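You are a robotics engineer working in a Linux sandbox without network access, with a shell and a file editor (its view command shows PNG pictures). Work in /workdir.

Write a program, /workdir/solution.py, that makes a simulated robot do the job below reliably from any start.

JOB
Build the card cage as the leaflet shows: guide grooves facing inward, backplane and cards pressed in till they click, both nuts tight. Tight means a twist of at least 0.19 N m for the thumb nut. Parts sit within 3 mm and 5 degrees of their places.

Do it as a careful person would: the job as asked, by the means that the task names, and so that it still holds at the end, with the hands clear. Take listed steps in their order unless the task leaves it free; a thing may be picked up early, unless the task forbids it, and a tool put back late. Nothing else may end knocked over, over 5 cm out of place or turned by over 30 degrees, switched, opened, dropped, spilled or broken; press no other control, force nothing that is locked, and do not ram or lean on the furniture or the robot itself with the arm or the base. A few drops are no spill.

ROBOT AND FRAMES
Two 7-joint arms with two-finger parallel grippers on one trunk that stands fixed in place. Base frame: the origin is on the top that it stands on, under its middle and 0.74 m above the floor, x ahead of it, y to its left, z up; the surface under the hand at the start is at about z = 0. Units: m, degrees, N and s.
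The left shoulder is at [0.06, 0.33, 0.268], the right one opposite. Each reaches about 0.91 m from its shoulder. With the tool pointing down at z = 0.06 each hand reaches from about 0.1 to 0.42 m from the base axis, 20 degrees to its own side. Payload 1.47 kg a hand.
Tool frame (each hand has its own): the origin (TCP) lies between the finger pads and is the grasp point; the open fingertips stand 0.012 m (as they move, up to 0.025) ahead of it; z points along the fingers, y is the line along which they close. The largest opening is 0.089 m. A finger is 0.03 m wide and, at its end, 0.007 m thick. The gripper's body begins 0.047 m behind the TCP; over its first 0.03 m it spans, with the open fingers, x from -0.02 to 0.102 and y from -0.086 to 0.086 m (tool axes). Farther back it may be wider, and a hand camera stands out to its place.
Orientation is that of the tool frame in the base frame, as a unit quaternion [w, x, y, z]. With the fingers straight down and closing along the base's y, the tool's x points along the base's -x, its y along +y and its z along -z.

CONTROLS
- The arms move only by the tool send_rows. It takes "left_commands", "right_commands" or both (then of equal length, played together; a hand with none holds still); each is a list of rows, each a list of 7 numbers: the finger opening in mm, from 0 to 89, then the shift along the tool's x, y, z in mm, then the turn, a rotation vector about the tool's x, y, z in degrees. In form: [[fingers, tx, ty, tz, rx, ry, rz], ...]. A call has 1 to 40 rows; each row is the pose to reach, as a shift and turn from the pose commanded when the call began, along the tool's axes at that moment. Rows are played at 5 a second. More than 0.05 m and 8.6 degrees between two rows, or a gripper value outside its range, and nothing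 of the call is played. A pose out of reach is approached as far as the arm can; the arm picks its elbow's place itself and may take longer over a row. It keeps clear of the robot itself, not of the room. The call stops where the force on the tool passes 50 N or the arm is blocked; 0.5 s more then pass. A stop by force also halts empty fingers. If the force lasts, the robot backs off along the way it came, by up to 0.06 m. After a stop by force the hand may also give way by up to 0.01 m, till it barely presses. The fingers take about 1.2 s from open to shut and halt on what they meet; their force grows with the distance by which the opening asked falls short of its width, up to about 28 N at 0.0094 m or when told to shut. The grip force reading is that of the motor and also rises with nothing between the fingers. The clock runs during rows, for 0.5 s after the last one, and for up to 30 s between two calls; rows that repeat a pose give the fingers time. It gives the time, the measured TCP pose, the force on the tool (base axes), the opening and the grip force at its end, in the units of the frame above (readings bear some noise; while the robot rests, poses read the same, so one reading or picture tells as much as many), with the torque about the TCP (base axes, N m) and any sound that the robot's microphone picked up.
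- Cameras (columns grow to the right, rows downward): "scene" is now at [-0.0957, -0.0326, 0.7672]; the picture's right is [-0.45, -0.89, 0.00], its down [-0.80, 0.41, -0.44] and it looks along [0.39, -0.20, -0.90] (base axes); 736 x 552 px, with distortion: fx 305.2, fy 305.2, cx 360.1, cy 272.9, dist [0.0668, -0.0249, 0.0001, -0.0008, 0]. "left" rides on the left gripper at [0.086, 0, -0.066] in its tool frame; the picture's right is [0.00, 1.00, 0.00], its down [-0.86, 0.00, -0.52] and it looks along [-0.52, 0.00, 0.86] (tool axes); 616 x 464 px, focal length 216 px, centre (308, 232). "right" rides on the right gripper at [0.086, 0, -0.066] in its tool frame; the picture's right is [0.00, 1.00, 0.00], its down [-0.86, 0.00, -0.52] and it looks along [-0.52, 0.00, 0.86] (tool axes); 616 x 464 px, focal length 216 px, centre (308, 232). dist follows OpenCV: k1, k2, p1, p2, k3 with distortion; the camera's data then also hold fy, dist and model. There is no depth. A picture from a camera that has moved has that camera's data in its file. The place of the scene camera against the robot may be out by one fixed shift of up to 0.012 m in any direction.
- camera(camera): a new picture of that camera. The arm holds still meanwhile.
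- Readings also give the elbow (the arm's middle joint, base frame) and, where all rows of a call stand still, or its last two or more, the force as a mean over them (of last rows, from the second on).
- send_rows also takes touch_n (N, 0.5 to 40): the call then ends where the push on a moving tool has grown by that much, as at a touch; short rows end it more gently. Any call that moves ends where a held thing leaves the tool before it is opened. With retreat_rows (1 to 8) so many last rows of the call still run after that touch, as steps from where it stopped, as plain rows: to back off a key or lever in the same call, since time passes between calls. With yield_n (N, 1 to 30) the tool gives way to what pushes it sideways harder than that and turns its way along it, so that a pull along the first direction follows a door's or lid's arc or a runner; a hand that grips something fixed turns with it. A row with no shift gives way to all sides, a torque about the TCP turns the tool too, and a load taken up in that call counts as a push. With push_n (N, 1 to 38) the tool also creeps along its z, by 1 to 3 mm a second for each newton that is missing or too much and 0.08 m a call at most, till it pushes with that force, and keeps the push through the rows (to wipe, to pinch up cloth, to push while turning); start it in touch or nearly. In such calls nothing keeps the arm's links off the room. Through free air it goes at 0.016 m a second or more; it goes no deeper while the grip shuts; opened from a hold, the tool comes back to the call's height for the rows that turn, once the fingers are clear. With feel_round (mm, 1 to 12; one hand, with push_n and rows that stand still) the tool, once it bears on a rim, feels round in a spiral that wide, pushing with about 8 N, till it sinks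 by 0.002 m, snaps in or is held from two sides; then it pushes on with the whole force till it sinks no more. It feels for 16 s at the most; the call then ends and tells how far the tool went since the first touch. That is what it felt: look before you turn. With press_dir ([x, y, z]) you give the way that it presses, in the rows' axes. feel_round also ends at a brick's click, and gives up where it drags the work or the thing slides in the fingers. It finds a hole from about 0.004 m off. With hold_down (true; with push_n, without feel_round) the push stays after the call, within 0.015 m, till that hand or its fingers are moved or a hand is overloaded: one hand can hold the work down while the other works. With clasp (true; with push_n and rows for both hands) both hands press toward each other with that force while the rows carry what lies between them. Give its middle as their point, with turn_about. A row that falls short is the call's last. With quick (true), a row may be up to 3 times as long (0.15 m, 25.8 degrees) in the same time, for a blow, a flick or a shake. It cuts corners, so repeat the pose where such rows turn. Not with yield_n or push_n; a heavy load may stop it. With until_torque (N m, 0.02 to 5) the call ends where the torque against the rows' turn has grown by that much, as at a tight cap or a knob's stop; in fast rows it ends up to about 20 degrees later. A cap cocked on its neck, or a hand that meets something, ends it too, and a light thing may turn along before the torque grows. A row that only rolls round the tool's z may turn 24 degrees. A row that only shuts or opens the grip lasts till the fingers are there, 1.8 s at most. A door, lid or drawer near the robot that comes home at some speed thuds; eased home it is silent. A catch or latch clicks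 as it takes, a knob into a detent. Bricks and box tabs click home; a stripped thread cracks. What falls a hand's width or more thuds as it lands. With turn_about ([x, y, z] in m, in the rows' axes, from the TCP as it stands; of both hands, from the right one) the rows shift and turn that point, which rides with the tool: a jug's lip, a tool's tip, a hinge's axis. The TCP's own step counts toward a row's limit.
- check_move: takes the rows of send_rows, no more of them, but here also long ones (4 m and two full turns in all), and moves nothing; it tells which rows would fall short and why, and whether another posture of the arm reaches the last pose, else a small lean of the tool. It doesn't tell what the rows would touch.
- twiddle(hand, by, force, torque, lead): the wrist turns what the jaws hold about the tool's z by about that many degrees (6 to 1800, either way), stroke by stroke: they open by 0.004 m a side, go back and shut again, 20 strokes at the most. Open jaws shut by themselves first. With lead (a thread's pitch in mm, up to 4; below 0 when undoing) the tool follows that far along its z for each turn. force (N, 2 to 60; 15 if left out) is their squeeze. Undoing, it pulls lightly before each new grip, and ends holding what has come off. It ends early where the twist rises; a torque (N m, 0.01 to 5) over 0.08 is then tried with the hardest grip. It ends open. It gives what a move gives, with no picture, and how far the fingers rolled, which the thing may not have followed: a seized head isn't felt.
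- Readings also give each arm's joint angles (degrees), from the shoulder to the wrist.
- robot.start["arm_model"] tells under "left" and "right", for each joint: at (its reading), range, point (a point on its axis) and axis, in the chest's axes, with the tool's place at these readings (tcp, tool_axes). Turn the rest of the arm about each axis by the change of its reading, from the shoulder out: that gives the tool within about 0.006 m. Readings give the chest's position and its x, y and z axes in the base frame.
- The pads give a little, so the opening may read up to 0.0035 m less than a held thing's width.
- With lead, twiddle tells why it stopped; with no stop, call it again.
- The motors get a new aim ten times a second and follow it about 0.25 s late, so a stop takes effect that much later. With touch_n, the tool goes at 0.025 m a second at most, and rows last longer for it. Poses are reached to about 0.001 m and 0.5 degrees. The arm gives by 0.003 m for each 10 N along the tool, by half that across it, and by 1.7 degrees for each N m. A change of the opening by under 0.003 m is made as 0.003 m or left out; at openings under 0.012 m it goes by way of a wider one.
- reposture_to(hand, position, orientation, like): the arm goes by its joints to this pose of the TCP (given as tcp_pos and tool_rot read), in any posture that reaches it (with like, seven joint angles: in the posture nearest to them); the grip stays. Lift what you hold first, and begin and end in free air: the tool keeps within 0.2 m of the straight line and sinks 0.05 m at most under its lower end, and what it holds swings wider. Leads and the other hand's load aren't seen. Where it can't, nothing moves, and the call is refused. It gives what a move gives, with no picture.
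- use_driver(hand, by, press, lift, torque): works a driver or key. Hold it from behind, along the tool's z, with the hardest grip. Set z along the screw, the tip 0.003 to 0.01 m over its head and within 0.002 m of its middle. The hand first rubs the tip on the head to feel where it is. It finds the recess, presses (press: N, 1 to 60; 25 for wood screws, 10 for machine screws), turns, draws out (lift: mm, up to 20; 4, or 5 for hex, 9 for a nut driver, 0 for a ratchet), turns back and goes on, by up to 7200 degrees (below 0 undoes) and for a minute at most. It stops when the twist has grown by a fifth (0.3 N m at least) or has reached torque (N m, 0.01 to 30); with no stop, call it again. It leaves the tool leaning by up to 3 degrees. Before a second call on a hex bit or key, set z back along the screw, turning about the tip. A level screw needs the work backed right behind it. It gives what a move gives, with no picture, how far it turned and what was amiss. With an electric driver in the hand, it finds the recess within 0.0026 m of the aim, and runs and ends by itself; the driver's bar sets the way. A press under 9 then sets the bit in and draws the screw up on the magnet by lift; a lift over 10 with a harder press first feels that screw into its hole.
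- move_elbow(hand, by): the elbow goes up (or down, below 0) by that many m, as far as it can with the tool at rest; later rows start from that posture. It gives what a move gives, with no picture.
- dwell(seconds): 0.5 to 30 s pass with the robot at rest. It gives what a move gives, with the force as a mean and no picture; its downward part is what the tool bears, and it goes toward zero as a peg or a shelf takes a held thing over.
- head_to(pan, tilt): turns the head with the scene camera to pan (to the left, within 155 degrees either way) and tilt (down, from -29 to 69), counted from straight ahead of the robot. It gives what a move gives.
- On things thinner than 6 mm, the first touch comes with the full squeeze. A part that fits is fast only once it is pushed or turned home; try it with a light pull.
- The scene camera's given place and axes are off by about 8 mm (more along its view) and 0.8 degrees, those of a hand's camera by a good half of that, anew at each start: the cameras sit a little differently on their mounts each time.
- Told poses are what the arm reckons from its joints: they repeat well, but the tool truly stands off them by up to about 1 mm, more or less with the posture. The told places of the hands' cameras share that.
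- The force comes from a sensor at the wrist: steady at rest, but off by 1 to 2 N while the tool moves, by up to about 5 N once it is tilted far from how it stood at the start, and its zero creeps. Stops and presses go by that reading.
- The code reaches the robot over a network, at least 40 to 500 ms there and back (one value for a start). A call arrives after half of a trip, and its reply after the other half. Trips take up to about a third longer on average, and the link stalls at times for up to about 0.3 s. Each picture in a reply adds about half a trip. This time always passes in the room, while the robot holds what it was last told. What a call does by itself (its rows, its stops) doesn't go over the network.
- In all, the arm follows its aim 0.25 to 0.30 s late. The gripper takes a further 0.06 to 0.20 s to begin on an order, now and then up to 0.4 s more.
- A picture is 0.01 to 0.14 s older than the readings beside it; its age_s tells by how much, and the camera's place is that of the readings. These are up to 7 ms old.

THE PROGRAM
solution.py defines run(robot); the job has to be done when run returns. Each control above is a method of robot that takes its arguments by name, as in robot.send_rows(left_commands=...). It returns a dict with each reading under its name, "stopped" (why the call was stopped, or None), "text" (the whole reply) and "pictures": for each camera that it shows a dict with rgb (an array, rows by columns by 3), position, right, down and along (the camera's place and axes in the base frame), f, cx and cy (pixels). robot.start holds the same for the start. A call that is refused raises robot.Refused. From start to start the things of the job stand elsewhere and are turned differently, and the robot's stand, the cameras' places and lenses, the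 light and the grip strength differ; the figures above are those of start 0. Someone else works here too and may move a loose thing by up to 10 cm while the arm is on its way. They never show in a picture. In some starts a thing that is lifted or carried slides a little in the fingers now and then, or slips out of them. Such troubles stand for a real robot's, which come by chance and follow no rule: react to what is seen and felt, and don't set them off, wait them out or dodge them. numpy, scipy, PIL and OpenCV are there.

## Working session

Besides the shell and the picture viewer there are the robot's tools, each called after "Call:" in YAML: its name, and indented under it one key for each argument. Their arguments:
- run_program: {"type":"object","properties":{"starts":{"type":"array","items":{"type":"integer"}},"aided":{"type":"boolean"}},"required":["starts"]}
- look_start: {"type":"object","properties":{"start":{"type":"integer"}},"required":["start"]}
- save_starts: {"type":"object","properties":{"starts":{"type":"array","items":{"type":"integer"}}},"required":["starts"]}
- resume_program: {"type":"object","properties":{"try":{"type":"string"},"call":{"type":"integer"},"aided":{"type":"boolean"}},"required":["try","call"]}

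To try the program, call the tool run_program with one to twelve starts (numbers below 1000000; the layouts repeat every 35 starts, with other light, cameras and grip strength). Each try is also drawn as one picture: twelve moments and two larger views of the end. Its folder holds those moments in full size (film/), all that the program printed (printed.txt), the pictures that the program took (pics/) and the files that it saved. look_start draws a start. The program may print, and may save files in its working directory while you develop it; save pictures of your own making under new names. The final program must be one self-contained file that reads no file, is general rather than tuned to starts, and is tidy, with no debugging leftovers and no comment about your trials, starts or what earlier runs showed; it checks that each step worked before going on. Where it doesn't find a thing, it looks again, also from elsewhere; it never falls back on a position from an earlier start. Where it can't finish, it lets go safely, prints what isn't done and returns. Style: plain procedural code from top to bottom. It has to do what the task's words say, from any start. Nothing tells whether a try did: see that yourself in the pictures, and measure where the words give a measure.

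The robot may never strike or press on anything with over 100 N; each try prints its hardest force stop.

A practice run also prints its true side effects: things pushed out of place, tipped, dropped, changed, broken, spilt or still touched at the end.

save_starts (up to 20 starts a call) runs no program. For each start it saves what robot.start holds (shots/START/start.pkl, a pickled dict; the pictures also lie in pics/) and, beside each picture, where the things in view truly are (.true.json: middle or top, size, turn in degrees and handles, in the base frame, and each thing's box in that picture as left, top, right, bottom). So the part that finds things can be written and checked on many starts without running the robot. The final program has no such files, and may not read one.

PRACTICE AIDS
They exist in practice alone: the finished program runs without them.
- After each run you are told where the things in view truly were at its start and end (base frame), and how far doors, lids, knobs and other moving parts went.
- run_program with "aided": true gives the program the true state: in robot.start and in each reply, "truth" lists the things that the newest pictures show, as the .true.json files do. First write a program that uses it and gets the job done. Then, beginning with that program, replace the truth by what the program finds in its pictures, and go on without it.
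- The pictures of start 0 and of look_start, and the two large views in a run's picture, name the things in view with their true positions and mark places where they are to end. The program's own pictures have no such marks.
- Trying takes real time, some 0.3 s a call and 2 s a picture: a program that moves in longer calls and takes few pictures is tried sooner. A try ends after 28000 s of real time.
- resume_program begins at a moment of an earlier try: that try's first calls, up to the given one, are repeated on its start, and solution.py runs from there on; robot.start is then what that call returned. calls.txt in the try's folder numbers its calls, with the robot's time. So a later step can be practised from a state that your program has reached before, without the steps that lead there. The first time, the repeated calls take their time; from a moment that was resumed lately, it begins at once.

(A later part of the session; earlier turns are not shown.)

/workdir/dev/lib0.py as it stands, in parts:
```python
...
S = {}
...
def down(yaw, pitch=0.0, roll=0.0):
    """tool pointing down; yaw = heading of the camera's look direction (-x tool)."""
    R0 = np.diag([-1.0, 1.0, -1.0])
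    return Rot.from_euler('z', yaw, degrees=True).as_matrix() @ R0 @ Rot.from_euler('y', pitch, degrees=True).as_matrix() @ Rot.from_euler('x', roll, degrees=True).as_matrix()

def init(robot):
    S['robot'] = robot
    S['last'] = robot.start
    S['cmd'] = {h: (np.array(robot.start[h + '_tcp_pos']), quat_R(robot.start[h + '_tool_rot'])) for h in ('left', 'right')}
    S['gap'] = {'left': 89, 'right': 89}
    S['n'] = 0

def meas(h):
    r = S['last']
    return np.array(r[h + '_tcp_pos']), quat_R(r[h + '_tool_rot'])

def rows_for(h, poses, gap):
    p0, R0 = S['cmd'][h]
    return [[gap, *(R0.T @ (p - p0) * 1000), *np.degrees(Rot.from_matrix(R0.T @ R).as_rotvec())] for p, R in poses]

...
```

View /workdir/pics/a.png

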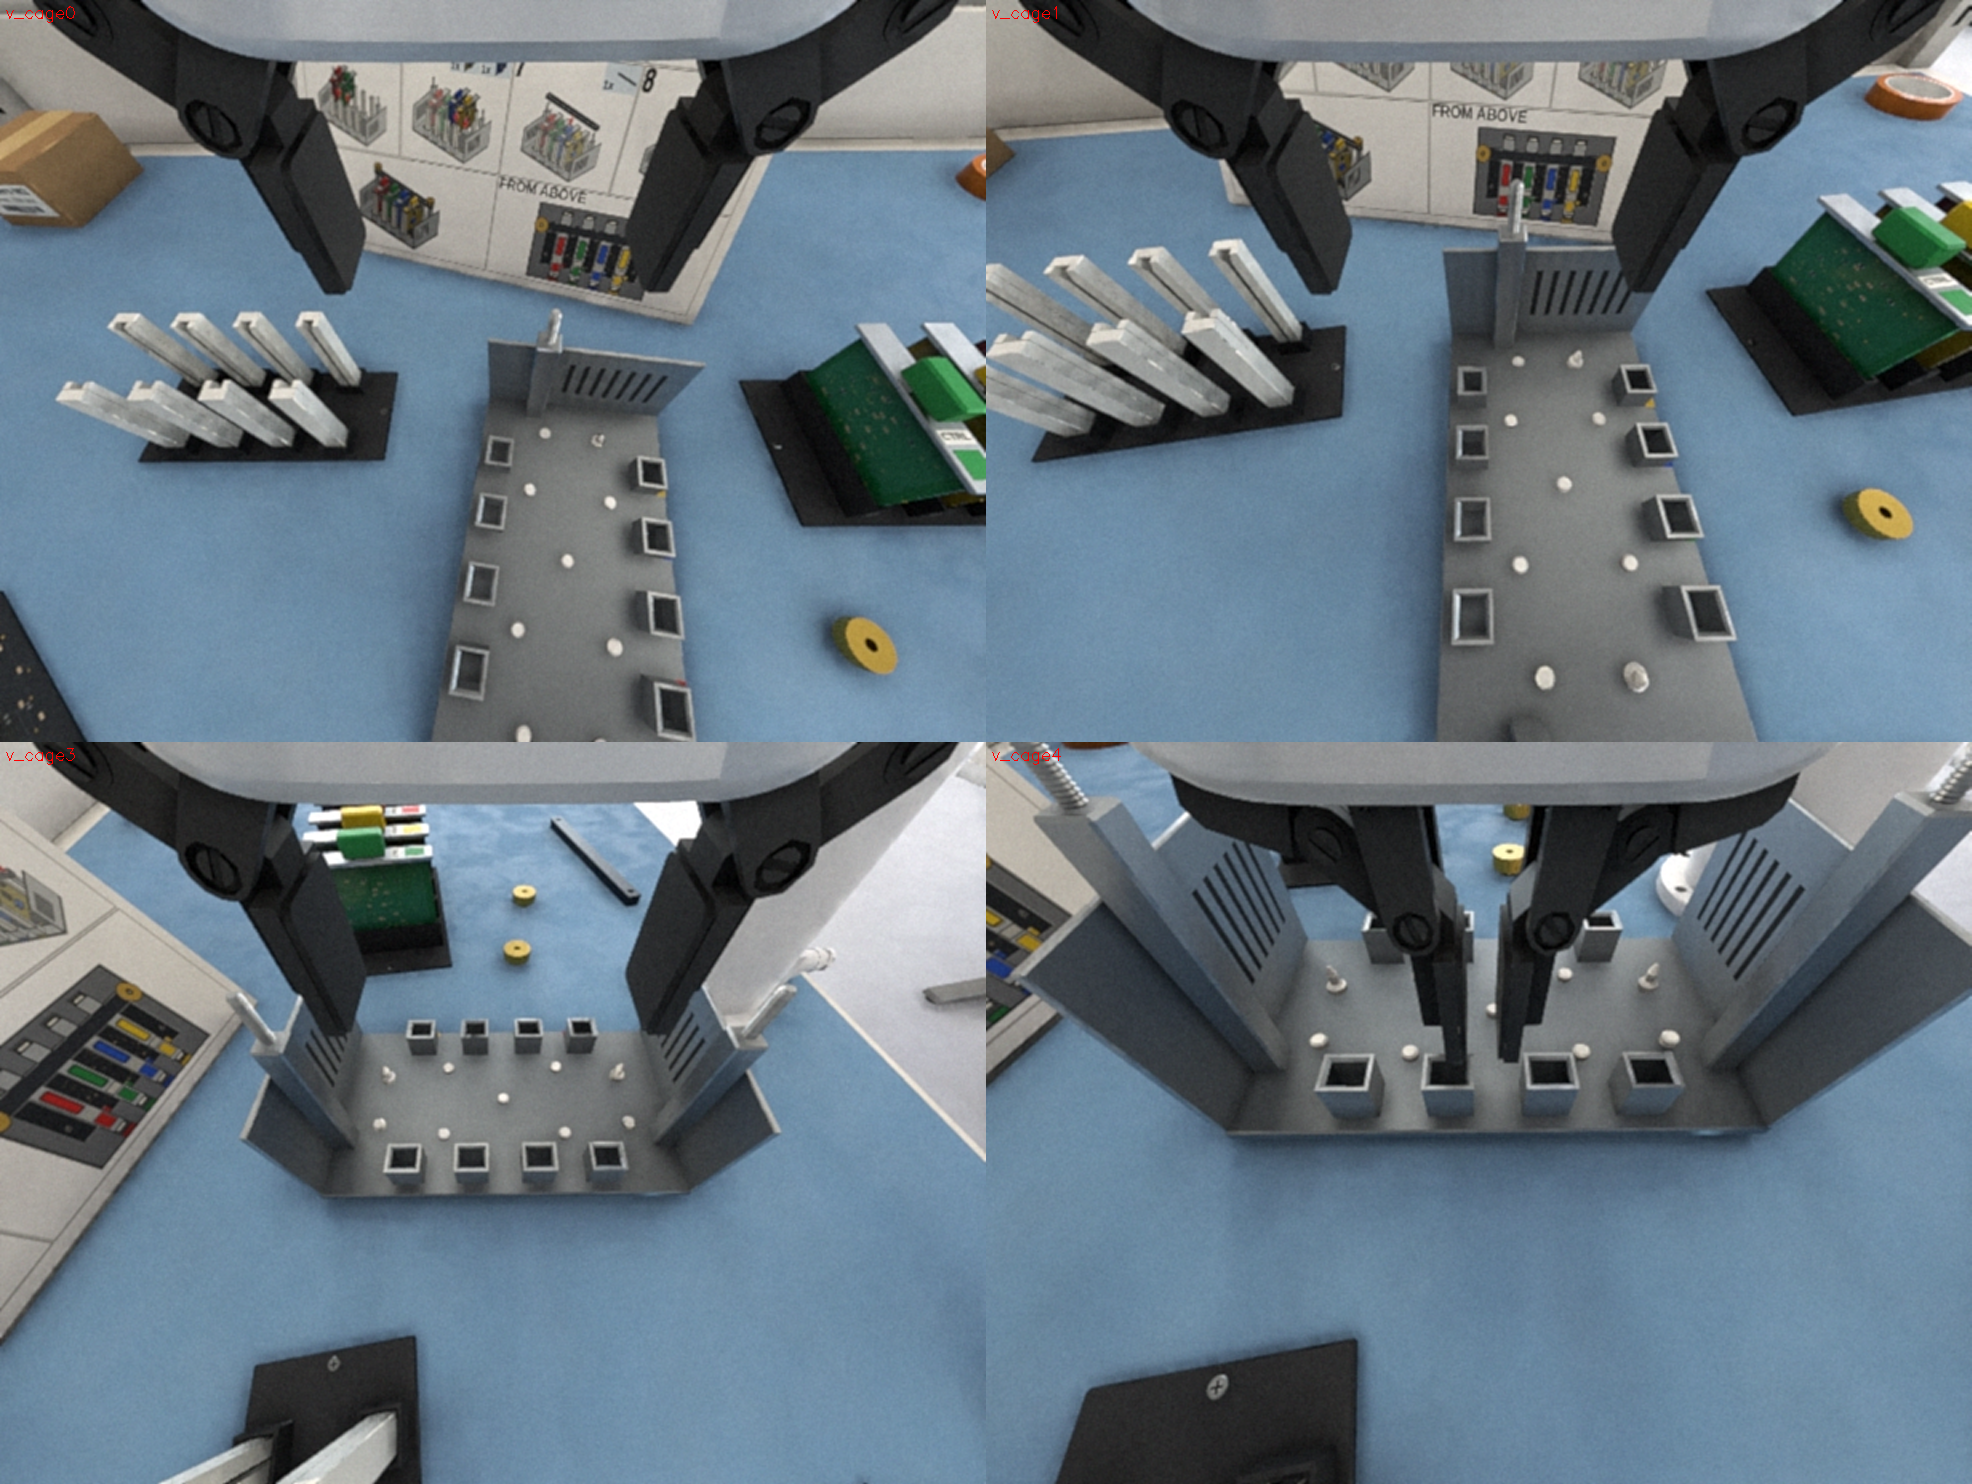

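View /workdir/pics/b.png

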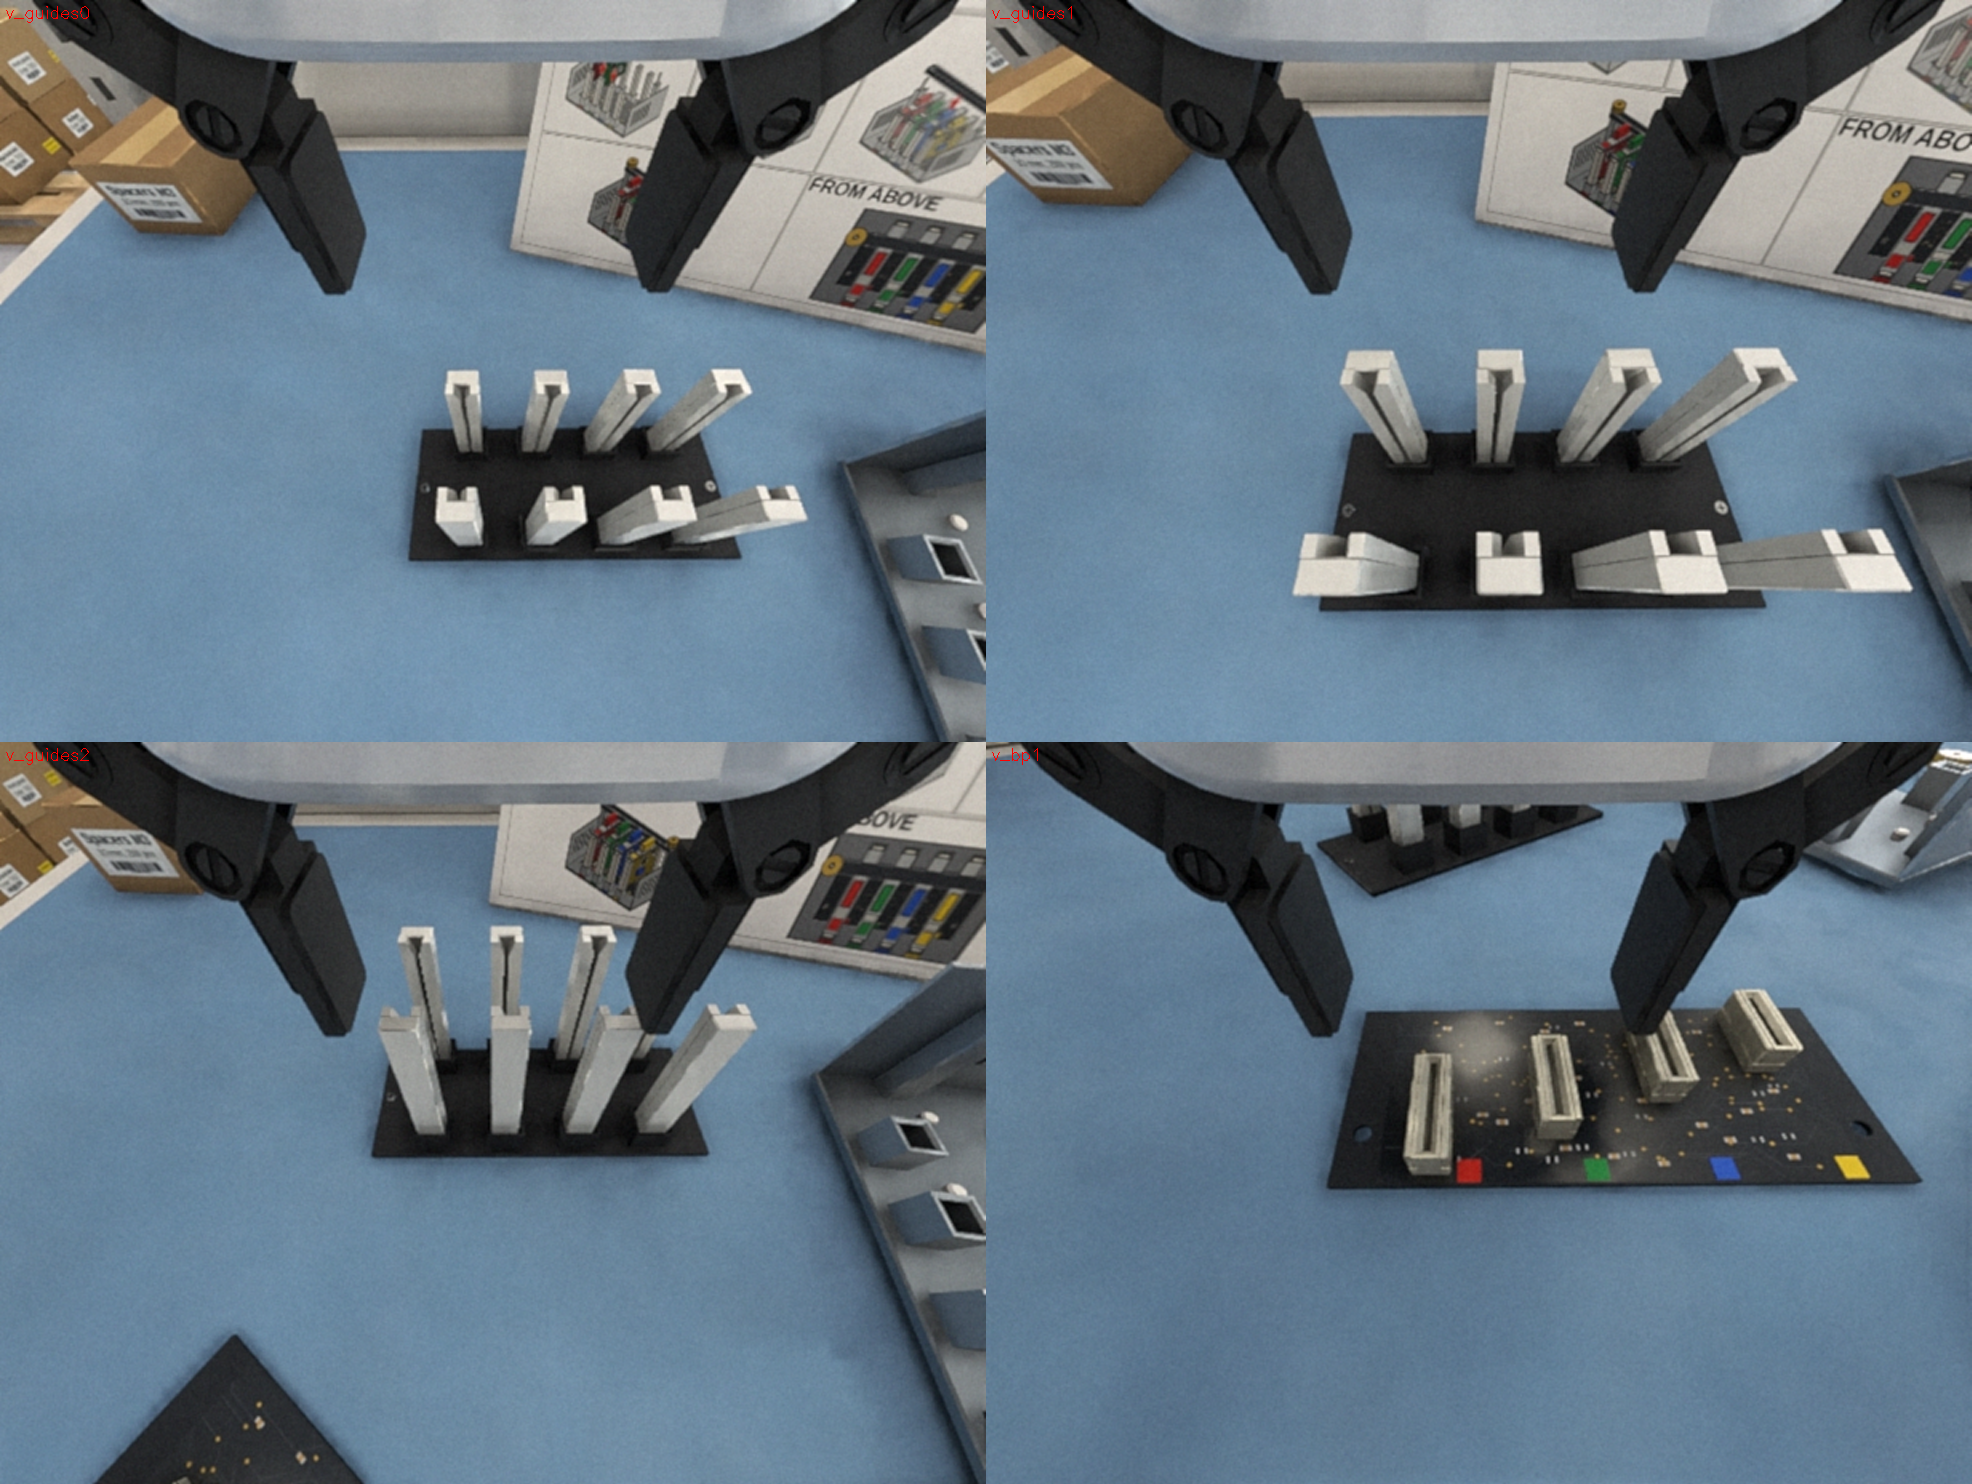

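View /workdir/pics/c.png

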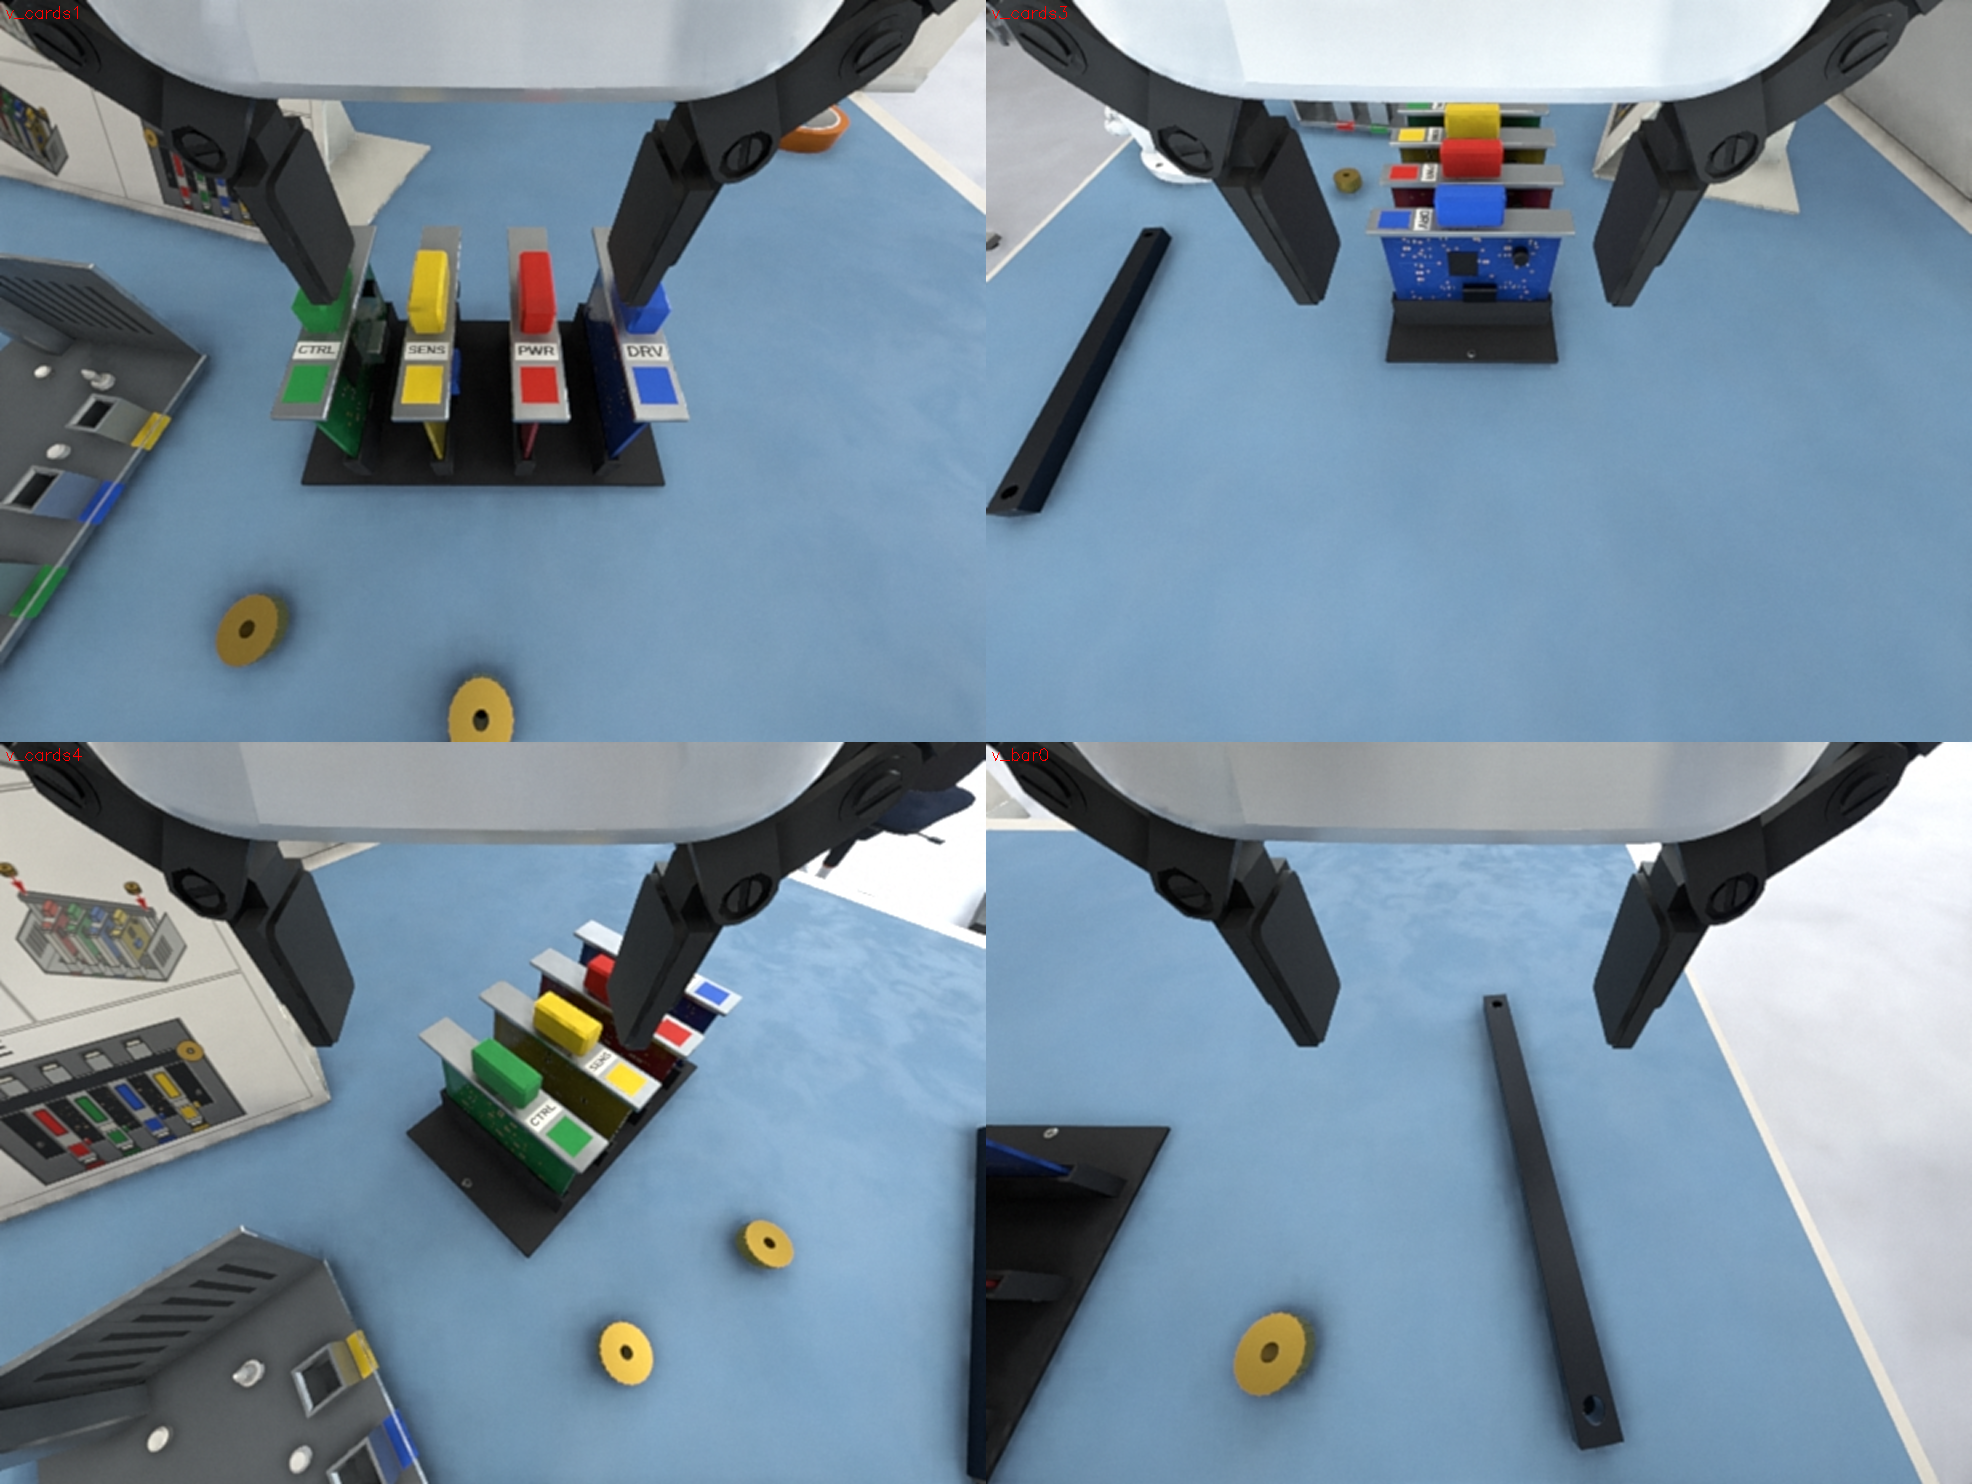

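```bash
cd /workdir; cat > dev/kin0.py <<'E'

def arm_setup(robot):
    S['arm'] = {}
    c = np.array([0, 0, robot.start['chest position'][2]])
    for h in ('left', 'right'):
        m = robot.start['arm_model'][h]
        ax = np.array(m['axis'], float); ax /= np.linalg.norm(ax, axis=1)[:, None]
        T = np.array(m['tool_axes'], float).T
        S['arm'][h] = dict(at=np.array(m['at']), lim=np.array(m['range']), pt=np.array(m['point']) + c, ax=ax, tcp=np.array(m['tcp']) + c, R=Rot.from_matrix(T).as_matrix())

def fk(h, q):
    a = S['arm'][h]
    R, t = np.eye(3), np.zeros(3)
    pts, axs = [], []
    for i in range(7):
        pts.append(R @ a['pt'][i] + t); axs.append(R @ a['ax'][i])
        Ri = cv2.Rodrigues(a['ax'][i] * np.radians(q[i] - a['at'][i]))[0]
        t = t + R @ (a['pt'][i] - Ri @ a['pt'][i]); R = R @ Ri
    return R @ a['tcp'] + t, R @ a['R'], np.array(pts), np.array(axs)
E
python3 - <<'E'
import pickle
exec(open('/workdir/dev/lib0.py').read()); exec(open('/workdir/dev/kin0.py').read())
np.set_printoptions(precision=4,suppress=True,linewidth=150)
for s in (0,7):
    class R: start=pickle.load(open(f'/workdir/shots/{s}/start.pkl','rb'))
    arm_setup(R)
    for h in ('left','right'):
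        p,Rm,pts,axs=fk(h,np.zeros(7)); print(h,p); print(Rm.round(3).tolist()); print(np.hstack([pts,axs]))
E
```

```text
left [-0.041   0.3301  1.1503]
[[-1.0, -0.0, 0.0], [0.0, -1.0, 0.0], [0.0, 0.0, 1.0]]
[[ 0.06    0.33    0.2679  0.      0.     -1.    ]
 [ 0.06    0.33    0.2679  0.      1.      0.    ]
 [ 0.06    0.33    0.5609 -0.0001  0.     -1.    ]
 [ 0.1125  0.33    0.5609  0.      1.     -0.    ]
 [ 0.035   0.3301  0.9035 -0.0001 -0.0001 -1.    ]
 [ 0.035   0.3301  0.9035 -0.      1.     -0.0001]
 [-0.041   0.33    1.0005 -0.     -0.0001 -1.    ]]
right [-0.0411 -0.3301  1.1502]
[[-1.0, -0.0, 0.0], [0.0, -1.0, 0.0], [0.0, 0.0, 1.0]]
[[ 0.06   -0.33    0.2679  0.      0.      1.    ]
 [ 0.06   -0.33    0.2679  0.0001  1.      0.    ]
 [ 0.06   -0.33    0.5609 -0.     -0.      1.    ]
 [ 0.1125 -0.33    0.5609 -0.      1.      0.    ]
 [ 0.0349 -0.33    0.9034 -0.     -0.      1.    ]
 [ 0.0349 -0.33    0.9034  0.0001  1.     -0.    ]
 [-0.0411 -0.3301  1.0004  0.0001  0.      1.    ]]
left [-0.0411  0.3299  1.1501]
[[-1.0, 0.0, 0.0], [-0.0, -1.0, -0.0], [0.0, -0.0, 1.0]]
[[ 0.06    0.33    0.2678  0.      0.     -1.    ]
 [ 0.06    0.33    0.2678 -0.0001  1.      0.    ]
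 [ 0.06    0.33    0.5608  0.0001 -0.     -1.    ]
 [ 0.1125  0.33    0.5608 -0.0002  1.     -0.    ]
 [ 0.0349  0.33    0.9034 -0.      0.0001 -1.    ]
 [ 0.0349  0.33    0.9034 -0.0002  1.      0.    ]
 [-0.0411  0.33    1.0003 -0.      0.     -1.    ]]
right [-0.0411 -0.33    1.1501]
[[-1.0, -0.0, -0.0], [0.0, -1.0, -0.0], [-0.0, -0.0, 1.0]]
[[ 0.06   -0.33    0.2678  0.      0.      1.    ]
 [ 0.06   -0.33    0.2678  0.0001  1.      0.    ]
 [ 0.0599 -0.33    0.5608 -0.0001 -0.      1.    ]
 [ 0.1124 -0.33    0.5608  0.      1.      0.    ]
 [ 0.0349 -0.33    0.9033 -0.0001 -0.      1.    ]
 [ 0.0349 -0.33    0.9033  0.0002  1.     -0.0001]
 [-0.0411 -0.33    1.0003 -0.0001  0.      1.    ]]
```

```bash
cd /workdir; cat > dev/kin1.py <<'E'

SH = {'left': np.array([0.06, 0.33, 0.268]), 'right': np.array([0.06, -0.33, 0.268])}
SG = {'left': np.array([-1, 1, -1, 1, -1, 1, -1]), 'right': np.ones(7)}
LIM = np.array([[-175, 175], [-116, 118], [-175, 175], [-3, 181], [-175, 175], [-95, 178], [-175, 175.]])
def wrap(a): return (a + 180) % 360 - 180
def Rz(a): c, s = np.cos(a), np.sin(a); return np.array([[c, -s, 0], [s, c, 0], [0, 0, 1]])
def Ry(a): c, s = np.cos(a), np.sin(a); return np.array([[c, 0, s], [0, 1, 0], [-s, 0, c]])
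def fk2(h, q):
    q = np.radians(q * SG[h])
    R3 = Rz(q[0]) @ Ry(q[1]) @ Rz(q[2]); R4 = R3 @ Ry(q[3]); R6 = R4 @ Rz(q[4]) @ Ry(q[5])
    E = SH[h] + R3 @ [0.0525, 0, 0.293]; W = E + R4 @ [-0.0775, 0, 0.3425]
    return W + R6 @ [-0.076, 0, 0.2468], R6 @ Rz(q[6] + np.pi), E, W
def ik(h, p, R, q7):
    R6 = R @ Rz(-np.radians(q7 * SG[h][6]) - np.pi)
    d = p - R6 @ [-0.076, 0, 0.2468] - SH[h]
    L = np.linalg.norm(d); l1, l2 = np.hypot(0.0525, 0.293), np.hypot(0.0775, 0.3425)
    c = (L * L - l1 * l1 - l2 * l2) / (2 * l1 * l2)
    if abs(c) > 1: return []
    q4 = np.arccos(c) + np.arctan2(0.0525, 0.293) + np.arctan2(0.0775, 0.3425)
    v = Ry(-q4) @ [0.0525, 0, 0.293] + [-0.0775, 0, 0.3425]
    e = R6.T @ d
    if abs(e[1]) > abs(v[0]): return []
    out = []
    a = np.arcsin(-e[1] / v[0])
    for q5 in (a, np.pi - a):
        w = Rz(-q5) @ v
        q6 = np.arctan2(w[0], w[2]) - np.arctan2(e[0], e[2])
        R3 = R6 @ Ry(-q6) @ Rz(-q5) @ Ry(-q4)
        for s in (1, -1):
            q2 = s * np.arccos(np.clip(R3[2, 2], -1, 1))
            q1 = np.arctan2(s * R3[1, 2], s * R3[0, 2]); q3 = np.arctan2(s * R3[2, 1], -s * R3[2, 0])
            q = wrap(np.degrees([q1, q2, q3, q4, q5, q6, 0]) * SG[h]); q[3] = np.degrees(q4); q[6] = q7
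            out.append(q)
    return out
def planar(h, p, R, dq7=0.0):
    d = np.array(p)[:2] - SH[h][:2]
    head = np.degrees(np.arctan2(d[1], d[0]))
    yaw = np.degrees(np.arctan2(-R[0, 1], R[1, 1]))
    q7 = wrap((head - yaw + 180) * SG[h][6] + dq7)
    c = ik(h, np.array(p), R, q7)
    return min(c, key=lambda q: abs(q[2]) + abs(q[4])) if c else None
def R_quat(R):
    x, y, z, w = Rot.from_matrix(R).as_quat(); return [float(w), float(x), float(y), float(z)]
def repost(h, p, R, like=None):
    like = planar(h, p, R) if like is None else like
    t0 = S['last']['time_s']
    try:
        r = S['robot'].reposture_to(hand=h, position=[float(x) for x in p], orientation=R_quat(R), like=[float(x) for x in like])
    except S['robot'].Refused as e:
        print('repost REFUSED', h, np.round(p, 3), np.round(like, 1), e); return None
    S['last'] = r; S['cmd'][h] = (np.array(p, float), R)
    pm, Rm = meas(h)
    print('repost', h, np.round(p, 3), 'like', np.round(like, 1).tolist(), 'got', r[h + '_joint angles'], 'err', ((pm - p) * 1000).round(1), np.degrees(Rot.from_matrix(Rm @ R.T).as_rotvec()).round(2), 'dt', round(r['time_s'] - t0, 1), r['stopped'])
    return r
E
python3 - <<'E'
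import pickle
for f in ('lib0','kin0','kin1'): exec(open(f'/workdir/dev/{f}.py').read())
np.set_printoptions(precision=3,suppress=True,linewidth=150)
class R: start=pickle.load(open(f'/workdir/shots/0/start.pkl','rb'))
arm_setup(R)
for h in ('left','right'):
    q=np.array([20,30,40,100,-30,50,70.])
    p,Rm,_,_=fk(h,q); p2,R2,E,W=fk2(h,q); print(p,p2,abs(Rm-R2).max()); print(np.array(ik(h,p2,R2,70)))
    for r in (0.12,0.15,0.2,0.3,0.5,0.7):
        print(r,planar(h,SH[h]+[r*0.8,r*0.6,0.1-0.268],down(100)))
E
cat > dev/ex2.py <<'E'

def chk(h, poses, gap=89):
    r = S['robot'].check_move(**{h + '_commands': [[float(x) for x in row] for row in rows_for(h, poses, gap)]})
    return r

def run(robot):
    init(robot)
    h = 'right'
    r = repost(h, [0.36, -0.33, 0.25], down(180)); print(r['text'])
    r = chk(h, [(np.array([0.36, -0.33, 0.2]), down(180))]); print(r)
    for yaw in (180, 135, 90, 45, 15, -90):
        repost(h, [0.36, -0.33, 0.27], down(yaw))
        for z in (0.025, 0.1, 0.2, 0.3):
            poses = [(np.array([0.36 - 0.01 * k, -0.33, z]), down(yaw)) for k in range(0, 25)]
            r = chk(h, poses); print('yaw', yaw, 'z', z, r['text'])
    repost(h, [0.36, -0.33, 0.27], down(180))
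    for z in (0.025, 0.1, 0.2, 0.3):
        poses = [(np.array([0.66 + 0.01 * k, -0.33, z]), down(180)) for k in range(0, 16)]
        r = chk(h, poses); print('far z', z, r['text'])
    for rr in (0.24, 0.20, 0.17, 0.14, 0.12):
        repost(h, [0.06 + rr, -0.33, 0.25], down(180))
    repost(h, [0.36, -0.53, 0.25], down(90))
    repost(h, [0.36, -0.13, 0.25], down(-90))
    repost(h, [0.36, -0.33, 0.25], down(10))
    repost(h, [0.36, -0.33, 0.25], down(-10))
    repost('left', [0.36, 0.33, 0.25], down(180))
    repost('left', [0.15, 0.05, 0.2], down(180))
    repost('left', [0.1, 0.0, 0.2], down(180))
E
cat dev/lib0.py dev/kin1.py dev/ex2.py > solution.py
```

```text
[ 0.427 -0.154  0.149] [ 0.427 -0.154  0.149] 2.723535824299822e-05
[[  20.      30.      40.     100.     -30.      50.      70.   ]
 [-160.     -30.    -140.     100.     -30.      50.      70.   ]
 [  28.995  124.971  151.894  100.    -150.     136.842   70.   ]
 [-151.005 -124.971  -28.106  100.    -150.     136.842   70.   ]]
0.12 [ -36.87  -100.608   -0.     189.999   -0.      90.609 -116.87 ]
0.15 [ -36.87   -77.919   -0.     186.202   -0.      71.716 -116.87 ]
0.2 [ -36.87   -51.222    0.     178.474    0.      52.748 -116.87 ]
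0.3 [ -36.87   -20.719   -0.     160.98     0.      39.739 -116.87 ]
0.5 [ -36.87    15.415    0.     120.034    0.      44.551 -116.87 ]
0.7 [ -36.87    57.178    0.      51.44    -0.      71.383 -116.87 ]
[0.427 0.154 0.149] [0.427 0.154 0.149] 4.151206111845107e-05
[[  20.      30.      40.     100.     -30.      50.      70.   ]
 [-160.     -30.    -140.     100.     -30.      50.      70.   ]
 [  28.995  124.971  151.894  100.    -150.     136.842   70.   ]
 [-151.005 -124.971  -28.106  100.    -150.     136.842   70.   ]]
0.12 [  36.87  -100.608    0.     189.999    0.      90.609  116.87 ]
0.15 [ 36.87  -77.919   0.    186.202   0.     71.716 116.87 ]
0.2 [ 36.87  -51.222   0.    178.474   0.     52.748 116.87 ]
0.3 [ 36.87  -20.719   0.    160.98    0.     39.739 116.87 ]
0.5 [ 36.87   15.415   0.    120.034   0.     44.551 116.87 ]
0.7 [ 36.87   57.178  -0.     51.44    0.     71.383 116.87 ]
```

Call:
run_program:
  starts: [23]

```text
start 23: the program ran to its end; ended at 55 s after 49 calls; force stops 0; side effects: none; picture: runs/005_start23/film.png
truly, at the start (base frame, m): cage chassis middle [0.339, 0.024, 0.064], turned 16.0 degrees; card guide middle [0.349, 0.355, 0.048], turned 90.0 degrees; card guide middle [0.349, 0.315, 0.048], turned 90.0 degrees; card guide middle [0.349, 0.275, 0.048], turned 90.0 degrees; card guide middle [0.349, 0.235, 0.048], turned 90.0 degrees; card guide middle [0.401, 0.355, 0.048], turned -90.0 degrees; card guide middle [0.401, 0.315, 0.048], turned -90.0 degrees; card guide middle [0.401, 0.275, 0.048], turned -90.0 degrees; card guide middle [0.401, 0.235, 0.048], turned -90.0 degrees; hold-down bar middle [0.215, -0.234, 0.006], turned -85.0 degrees; backplane middle [0.077, 0.173,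 0.008], turned -158.0 degrees; red card middle [0.345, -0.222, 0.053], turned -90.0 degrees; green card middle [0.345, -0.134, 0.053], turned -90.0 degrees; blue card middle [0.345, -0.266, 0.053], turned -90.0 degrees; yellow card middle [0.345, -0.178, 0.053], turned -90.0 degrees; thumb nut middle [0.504, -0.356, 0.007], turned 167.0 degrees
truly, at the end (base frame, m): cage chassis middle [0.339, 0.024, 0.064], turned 16.0 degrees; card guide middle [0.349, 0.355, 0.048], turned 90.0 degrees; card guide middle [0.349, 0.315, 0.048], turned 90.0 degrees; card guide middle [0.349, 0.275, 0.048], turned 90.0 degrees; card guide middle [0.349, 0.235, 0.048], turned 90.0 degrees; card guide middle [0.401, 0.355, 0.048], turned -90.0 degrees; card guide middle [0.401, 0.315, 0.048], turned -90.0 degrees; card guide middle [0.401, 0.275, 0.048], turned -90.0 degrees; card guide middle [0.401, 0.235, 0.048], turned -90.0 degrees; hold-down bar middle [0.215, -0.234, 0.006], turned -85.0 degrees; backplane middle [0.077, 0.173, 0.008], turned -158.0 degrees; red card middle [0.345, -0.222, 0.053], turned -90.0 degrees; green card middle [0.345, -0.134, 0.053], turned -90.0 degrees; blue card middle [0.345, -0.266, 0.053], turned -90.0 degrees; yellow card middle [0.345, -0.178, 0.053], turned -90.0 degrees; thumb nut middle [0.504, -0.356, 0.007], turned 167.0 degrees
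h the tool turned by [0.0, -30.0, 0.0] degrees about the base axes)
far z 0.3 right hand would fall short: row 8, 9, 10, 11, 12, 13, 14, 15, 16 (row 8: the arm is stretched; short by 0.008 m and 0.0 degrees; no clear posture reaches the last pose from here; it does with the tool turned by [0.0, -30.0, 0.0] degrees about the base axes)
repost right [ 0.3  -0.33  0.25] like [-0.0, -49.1, 0.0, 152.3, 0.0, 76.8, 0.0] got [-0.6, -49.2, 0.5, 152.4, 0.4, 76.8, -0.3] err [-0.1  0.3  0.1] [-0.11 -0.11  0.  ] dt 1.8 None
repost right [ 0.26 -0.33  0.25] like [-0.0, -59.4, 0.0, 156.5, 0.0, 82.9, 0.0] got [-0.5, -59.5, 0.5, 156.6, 0.4, 82.8, -0.3] err [ 0.1  0.5 -0.1] [-0.11 -0.11  0.  ] dt 1.2 None
repost right [ 0.23 -0.33  0.25] like [-0.0, -67.5, 0.0, 159.0, 0.0, 88.4, 0.0] got [-0.5, -67.7, 0.4, 159.1, 0.3, 88.5, -0.4] err [-0.5  0.3  0. ] [-0.11 -0.11  0.  ] dt 1.0 None
repost right [ 0.2  -0.33  0.25] like [-0.0, -75.7, 0.0, 161.0, 0.0, 94.7, 0.0] got [-0.5, -75.7, 0.3, 161.0, 0.3, 94.6, -0.4] err [ 0.3  0.4 -0.2] [-0.11  0.    0.  ] dt 1.1 None
repost right [ 0.18 -0.33  0.25] like [-0.0, -81.2, 0.0, 161.8, 0.0, 99.3, 0.0] got [-0.5, -81.2, 0.2, 161.9, 0.1, 99.3, -0.5] err [-0.1 -0.6 -0.3] [-0.11  0.    0.  ] dt 1.0 None
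repost right [ 0.36 -0.53  0.25] like [-33.7, -22.0, -0.0, 135.0, 0.0, 67.0, 56.3] got [-32.1, -21.8, -1.6, 134.9, -0.4, 67.2, 56.7] err [-0.4 -0.2 -0.5] [ 0.32  0.16 -0.16] dt 2.0 None
repost right [ 0.36 -0.13  0.25] like [33.7, -22.0, 0.0, 135.0, 0.0, 67.0, -56.3] got [32.8, -22.0, 0.8, 135.0, 0.4, 66.9, -56.7] err [-0.2  0.1 -0.2] [0.16 0.   0.16] dt 3.1 None
repost right [ 0.36 -0.33  0.25] like [0.0, -34.9, 0.0, 144.5, 0.0, 70.5, 170.0] got [-1.0, -35.1, 0.8, 144.7, 0.6, 70.3, 169.5] err [-0.3  0.1 -0.5] [ 0.13 -0.22 -0.13] dt 5.4 None
repost right [ 0.36 -0.33  0.25] like [-0.0, -34.9, 0.0, 144.5, 0.0, 70.5, -170.0] got [2.6, -35.0, -2.2, 144.5, -1.2, 70.4, -168.8] err [ 0.2 -0.1  0. ] [ 0.23 -0.02  0.02] dt 7.5 None
repost left [0.36 0.33 0.25] like [0.0, -34.9, -0.0, 144.5, 0.0, 70.5, 0.0] got [-1.0, -34.7, 0.7, 144.3, 0.6, 70.5, -0.6] err [ 0.3 -0.4 -0.3] [-0.23  0.11  0.  ] dt 3.8 None
repost left [0.15 0.05 0.2 ] like [72.2, -34.0, -0.0, 152.2, -0.0, 61.8, 72.2] got [69.6, -34.1, 2.5, 152.3, 1.5, 61.8, 70.8] err [-0.3  0.3 -0.3] [ 0.    0.   -0.11] dt 2.3 None
repost left [0.1 0.  0.2] like [83.1, -25.3, 0.0, 146.0, 0.0, 59.2, 83.1] got [81.4, -25.3, 1.7, 146.1, 0.8, 59.1, 82.3] err [-0.3 -0.1 -0.3] [-0.11  0.   -0.23] dt 1.3 None
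```

```bash
cd /workdir; cut -c1-420 runs/005_start23/printed.txt | sed -e 's/row \([0-9]*\), [0-9, ]* (/row \1.. (/' | sed -n '21,60p'
```

```text
head pan, tilt: [-3.8, 67.1]
{'stopped': None, 'text': 'every row is in reach', 'every row is in reach': '', 'pictures': {}}
repost right [ 0.36 -0.33  0.27] like [-0.0, -35.3, 0.0, 141.4, 0.0, 73.9, 0.0] got [1.2, -35.4, -1.0, 141.5, -0.5, 73.9, 0.2] err [-0.3  0.1 -0.1] [ 0.11 -0.    0.23] dt 1.1 None
yaw 180 z 0.025 right hand would fall short: row 14.. (row 14: joint 4 at its end (1 is at the shoulder); short by 0.01 m and 0.0 degrees; no clear posture reaches the last pose from here)
yaw 180 z 0.1 right hand would fall short: row 18.. (row 18: joint 2, 4 at its end (1 is at the shoulder); short by 0.01 m and 0.0 degrees; no clear posture reaches the last pose from here)
yaw 180 z 0.2 right hand would fall short: row 19.. (row 19: the arm would meet the robot's body; short by 0.005 m and 0.0 degrees; no clear posture reaches the last pose from here)
yaw 180 z 0.3 right hand would fall short: row 24.. (row 24: the arm would meet the robot's body; short by 0.006 m and 0.0 degrees; no clear posture reaches the last pose from here; it does with the tool turned by [-21.0, -21.0, 0.0] degrees about the base axes)
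repost right [ 0.36 -0.33  0.27] like [-0.0, -35.3, 0.0, 141.4, 0.0, 73.9, 45.0] got [-1.8, -35.3, 1.3, 141.5, 1.0, 73.8, 44.0] err [-0.2  0.1 -0.5] [ 0.15  0.06 -0.03] dt 2.4 None
yaw 135 z 0.025 right hand would fall short: row 14.. (row 14: joint 4 at its end (1 is at the shoulder); short by 0.01 m and 0.0 degrees; no clear posture reaches the last pose from here)
yaw 135 z 0.1 right hand would fall short: row 18.. (row 18: joint 2, 4 at its end (1 is at the shoulder); short by 0.01 m and 0.0 degrees; no clear posture reaches the last pose from here)
yaw 135 z 0.2 right hand would fall short: row 20.. (row 20: the arm would meet the robot's body; short by 0.01 m and 0.0 degrees; no clear posture reaches the last pose from here)
yaw 135 z 0.3 right hand would fall short: row 22.. (row 22: the arm would meet the robot's body; short by 0.01 m and 0.0 degrees; no clear posture reaches the last pose from here)
repost right [ 0.36 -0.33  0.27] like [-0.0, -35.3, 0.0, 141.4, 0.0, 73.9, 90.0] got [-1.3, -35.4, 0.9, 141.4, 0.7, 73.9, 89.2] err [ 0.1 -0.2  0.6] [ 0.24 -0.08  0.  ] dt 2.4 None
yaw 90 z 0.025 right hand would fall short: row 14.. (row 14: joint 4 at its end (1 is at the shoulder); short by 0.01 m and 0.0 degrees; no clear posture reaches the last pose from here)
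yaw 90 z 0.1 right hand would fall short: row 16.. (row 16: the arm would meet the robot's body; short by 0.009 m and 0.0 degrees; no clear posture reaches the last pose from here)
yaw 90 z 0.2 right hand would fall short: row 16.. (row 16: the arm would meet the robot's body; short by 0.008 m and 0.0 degrees; no clear posture reaches the last pose from here)
yaw 90 z 0.3 right hand would fall short: row 20.. (row 20: the arm would meet the robot's body; short by 0.011 m and 0.0 degrees; no clear posture reaches the last pose from here)
repost right [ 0.36 -0.33  0.27] like [-0.0, -35.3, 0.0, 141.4, 0.0, 73.9, 135.0] got [-3.0, -35.5, 2.4, 141.5, 1.5, 73.8, 133.5] err [0.2 0.  0.3] [ 0.04 -0.11  0.03] dt 2.4 None
yaw 45 z 0.025 right hand would fall short: row 11.. (row 11: joint 4 at its end (1 is at the shoulder); short by 0.008 m and 0.0 degrees; no clear posture reaches the last pose from here)
yaw 45 z 0.1 right hand would fall short: row 17.. (row 17: joint 4, 7 at its end (1 is at the shoulder); short by 0.012 m and 0.0 degrees; no clear posture reaches the last pose from here)
yaw 45 z 0.2 right hand would fall short: row 19.. (row 19: the arm would meet the robot's body; short by 0.01 m and 0.0 degrees; no clear posture reaches the last pose from here)
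yaw 45 z 0.3 right hand would fall short: row 21.. (row 21: the arm would meet the robot's body; short by 0.006 m and 0.0 degrees; no clear posture reaches the last pose from here)
repost right [ 0.36 -0.33  0.27] like [0.0, -35.3, 0.0, 141.4, 0.0, 73.9, 165.0] got [-2.2, -35.4, 1.8, 141.5, 1.1, 73.8, 164.0] err [0.3 0.1 0.1] [ 0.01 -0.11  0.06] dt 2.1 None
yaw 15 z 0.025 right hand would fall short: row 11.. (row 11: joint 4 at its end (1 is at the shoulder); short by 0.008 m and 0.0 degrees; no clear posture reaches the last pose from here)
yaw 15 z 0.1 right hand would fall short: row 14.. (row 14: the arm would meet the robot's body; short by 0.009 m and 0.0 degrees; no clear posture reaches the last pose from here)
yaw 15 z 0.2 right hand would fall short: row 14.. (row 14: the arm would meet the robot's body; short by 0.005 m and 0.0 degrees; no clear posture reaches the last pose from here)
yaw 15 z 0.3 right hand would fall short: row 23.. (row 23: the arm would meet the robot's body; short by 0.01 m and 0.0 degrees; no clear posture reaches the last pose from here)
repost right [ 0.36 -0.33  0.27] like [0.0, -35.3, 0.0, 141.4, 0.0, 73.9, -90.0] got [1.4, -35.4, -1.1, 141.5, -0.6, 73.8, -89.4] err [0.1 0.3 0.1] [ 0.08 -0.08  0.16] dt 6.5 None
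yaw -90 z 0.025 right hand would fall short: row 14.. (row 14: joint 4 at its end (1 is at the shoulder); short by 0.01 m and 0.0 degrees; no clear posture reaches the last pose from here)
yaw -90 z 0.1 right hand would fall short: row 16.. (row 16: the arm would meet the robot's body; short by 0.009 m and 0.0 degrees; no clear posture reaches the last pose from here)
yaw -90 z 0.2 right hand would fall short: row 16.. (row 16: the arm would meet the robot's body; short by 0.008 m and 0.0 degrees; no clear posture reaches the last pose from here)
yaw -90 z 0.3 right hand would fall short: row 20.. (row 20: the arm would meet the robot's body; short by 0.012 m and 0.0 degrees; no clear posture reaches the last pose from here)
repost right [ 0.36 -0.33  0.27] like [-0.0, -35.3, 0.0, 141.4, 0.0, 73.9, 0.0] got [-0.7, -35.3, 0.6, 141.5, 0.3, 73.9, -0.2] err [-0.2 -0.1 -0.3] [ 0.    0.   -0.11] dt 3.4 None
far z 0.025 right hand would fall short: row 14.. (row 14: the arm is stretched; short by 0.005 m and 0.0 degrees; no clear posture reaches the last pose from here; it does with the tool turned by [21.0, -21.0, 0.0] degrees about the base axes)
far z 0.1 right hand would fall short: row 14.. (row 14: the arm is stretched; short by 0.01 m and 0.0 degrees; no clear posture reaches the last pose from here; it does with the tool turned by [21.0, -21.0, 0.0] degrees about the base axes)
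far z 0.2 right hand would fall short: row 12.. (row 12: the arm is stretched; short by 0.01 m and 0.0 degrees; no clear posture reaches the last pose from here; it does with the tool turned by [0.0, -30.0, 0.0] degrees about the base axes)
far z 0.3 right hand would fall short: row 8.. (row 8: the arm is stretched; short by 0.008 m and 0.0 degrees; no clear posture reaches the last pose from here; it does with the tool turned by [0.0, -30.0, 0.0] degrees about the base axes)
repost right [ 0.3  -0.33  0.25] like [-0.0, -49.1, 0.0, 152.3, 0.0, 76.8, 0.0] got [-0.6, -49.2, 0.5, 152.4, 0.4, 76.8, -0.3] err [-0.1  0.3  0.1] [-0.11 -0.11  0.  ] dt 1.8 None
repost right [ 0.26 -0.33  0.25] like [-0.0, -59.4, 0.0, 156.5, 0.0, 82.9, 0.0] got [-0.5, -59.5, 0.5, 156.6, 0.4, 82.8, -0.3] err [ 0.1  0.5 -0.1] [-0.11 -0.11  0.  ] dt 1.2 None
repost right [ 0.23 -0.33  0.25] like [-0.0, -67.5, 0.0, 159.0, 0.0, 88.4, 0.0] got [-0.5, -67.7, 0.4, 159.1, 0.3, 88.5, -0.4] err [-0.5  0.3  0. ] [-0.11 -0.11  0.  ] dt 1.0 None
```

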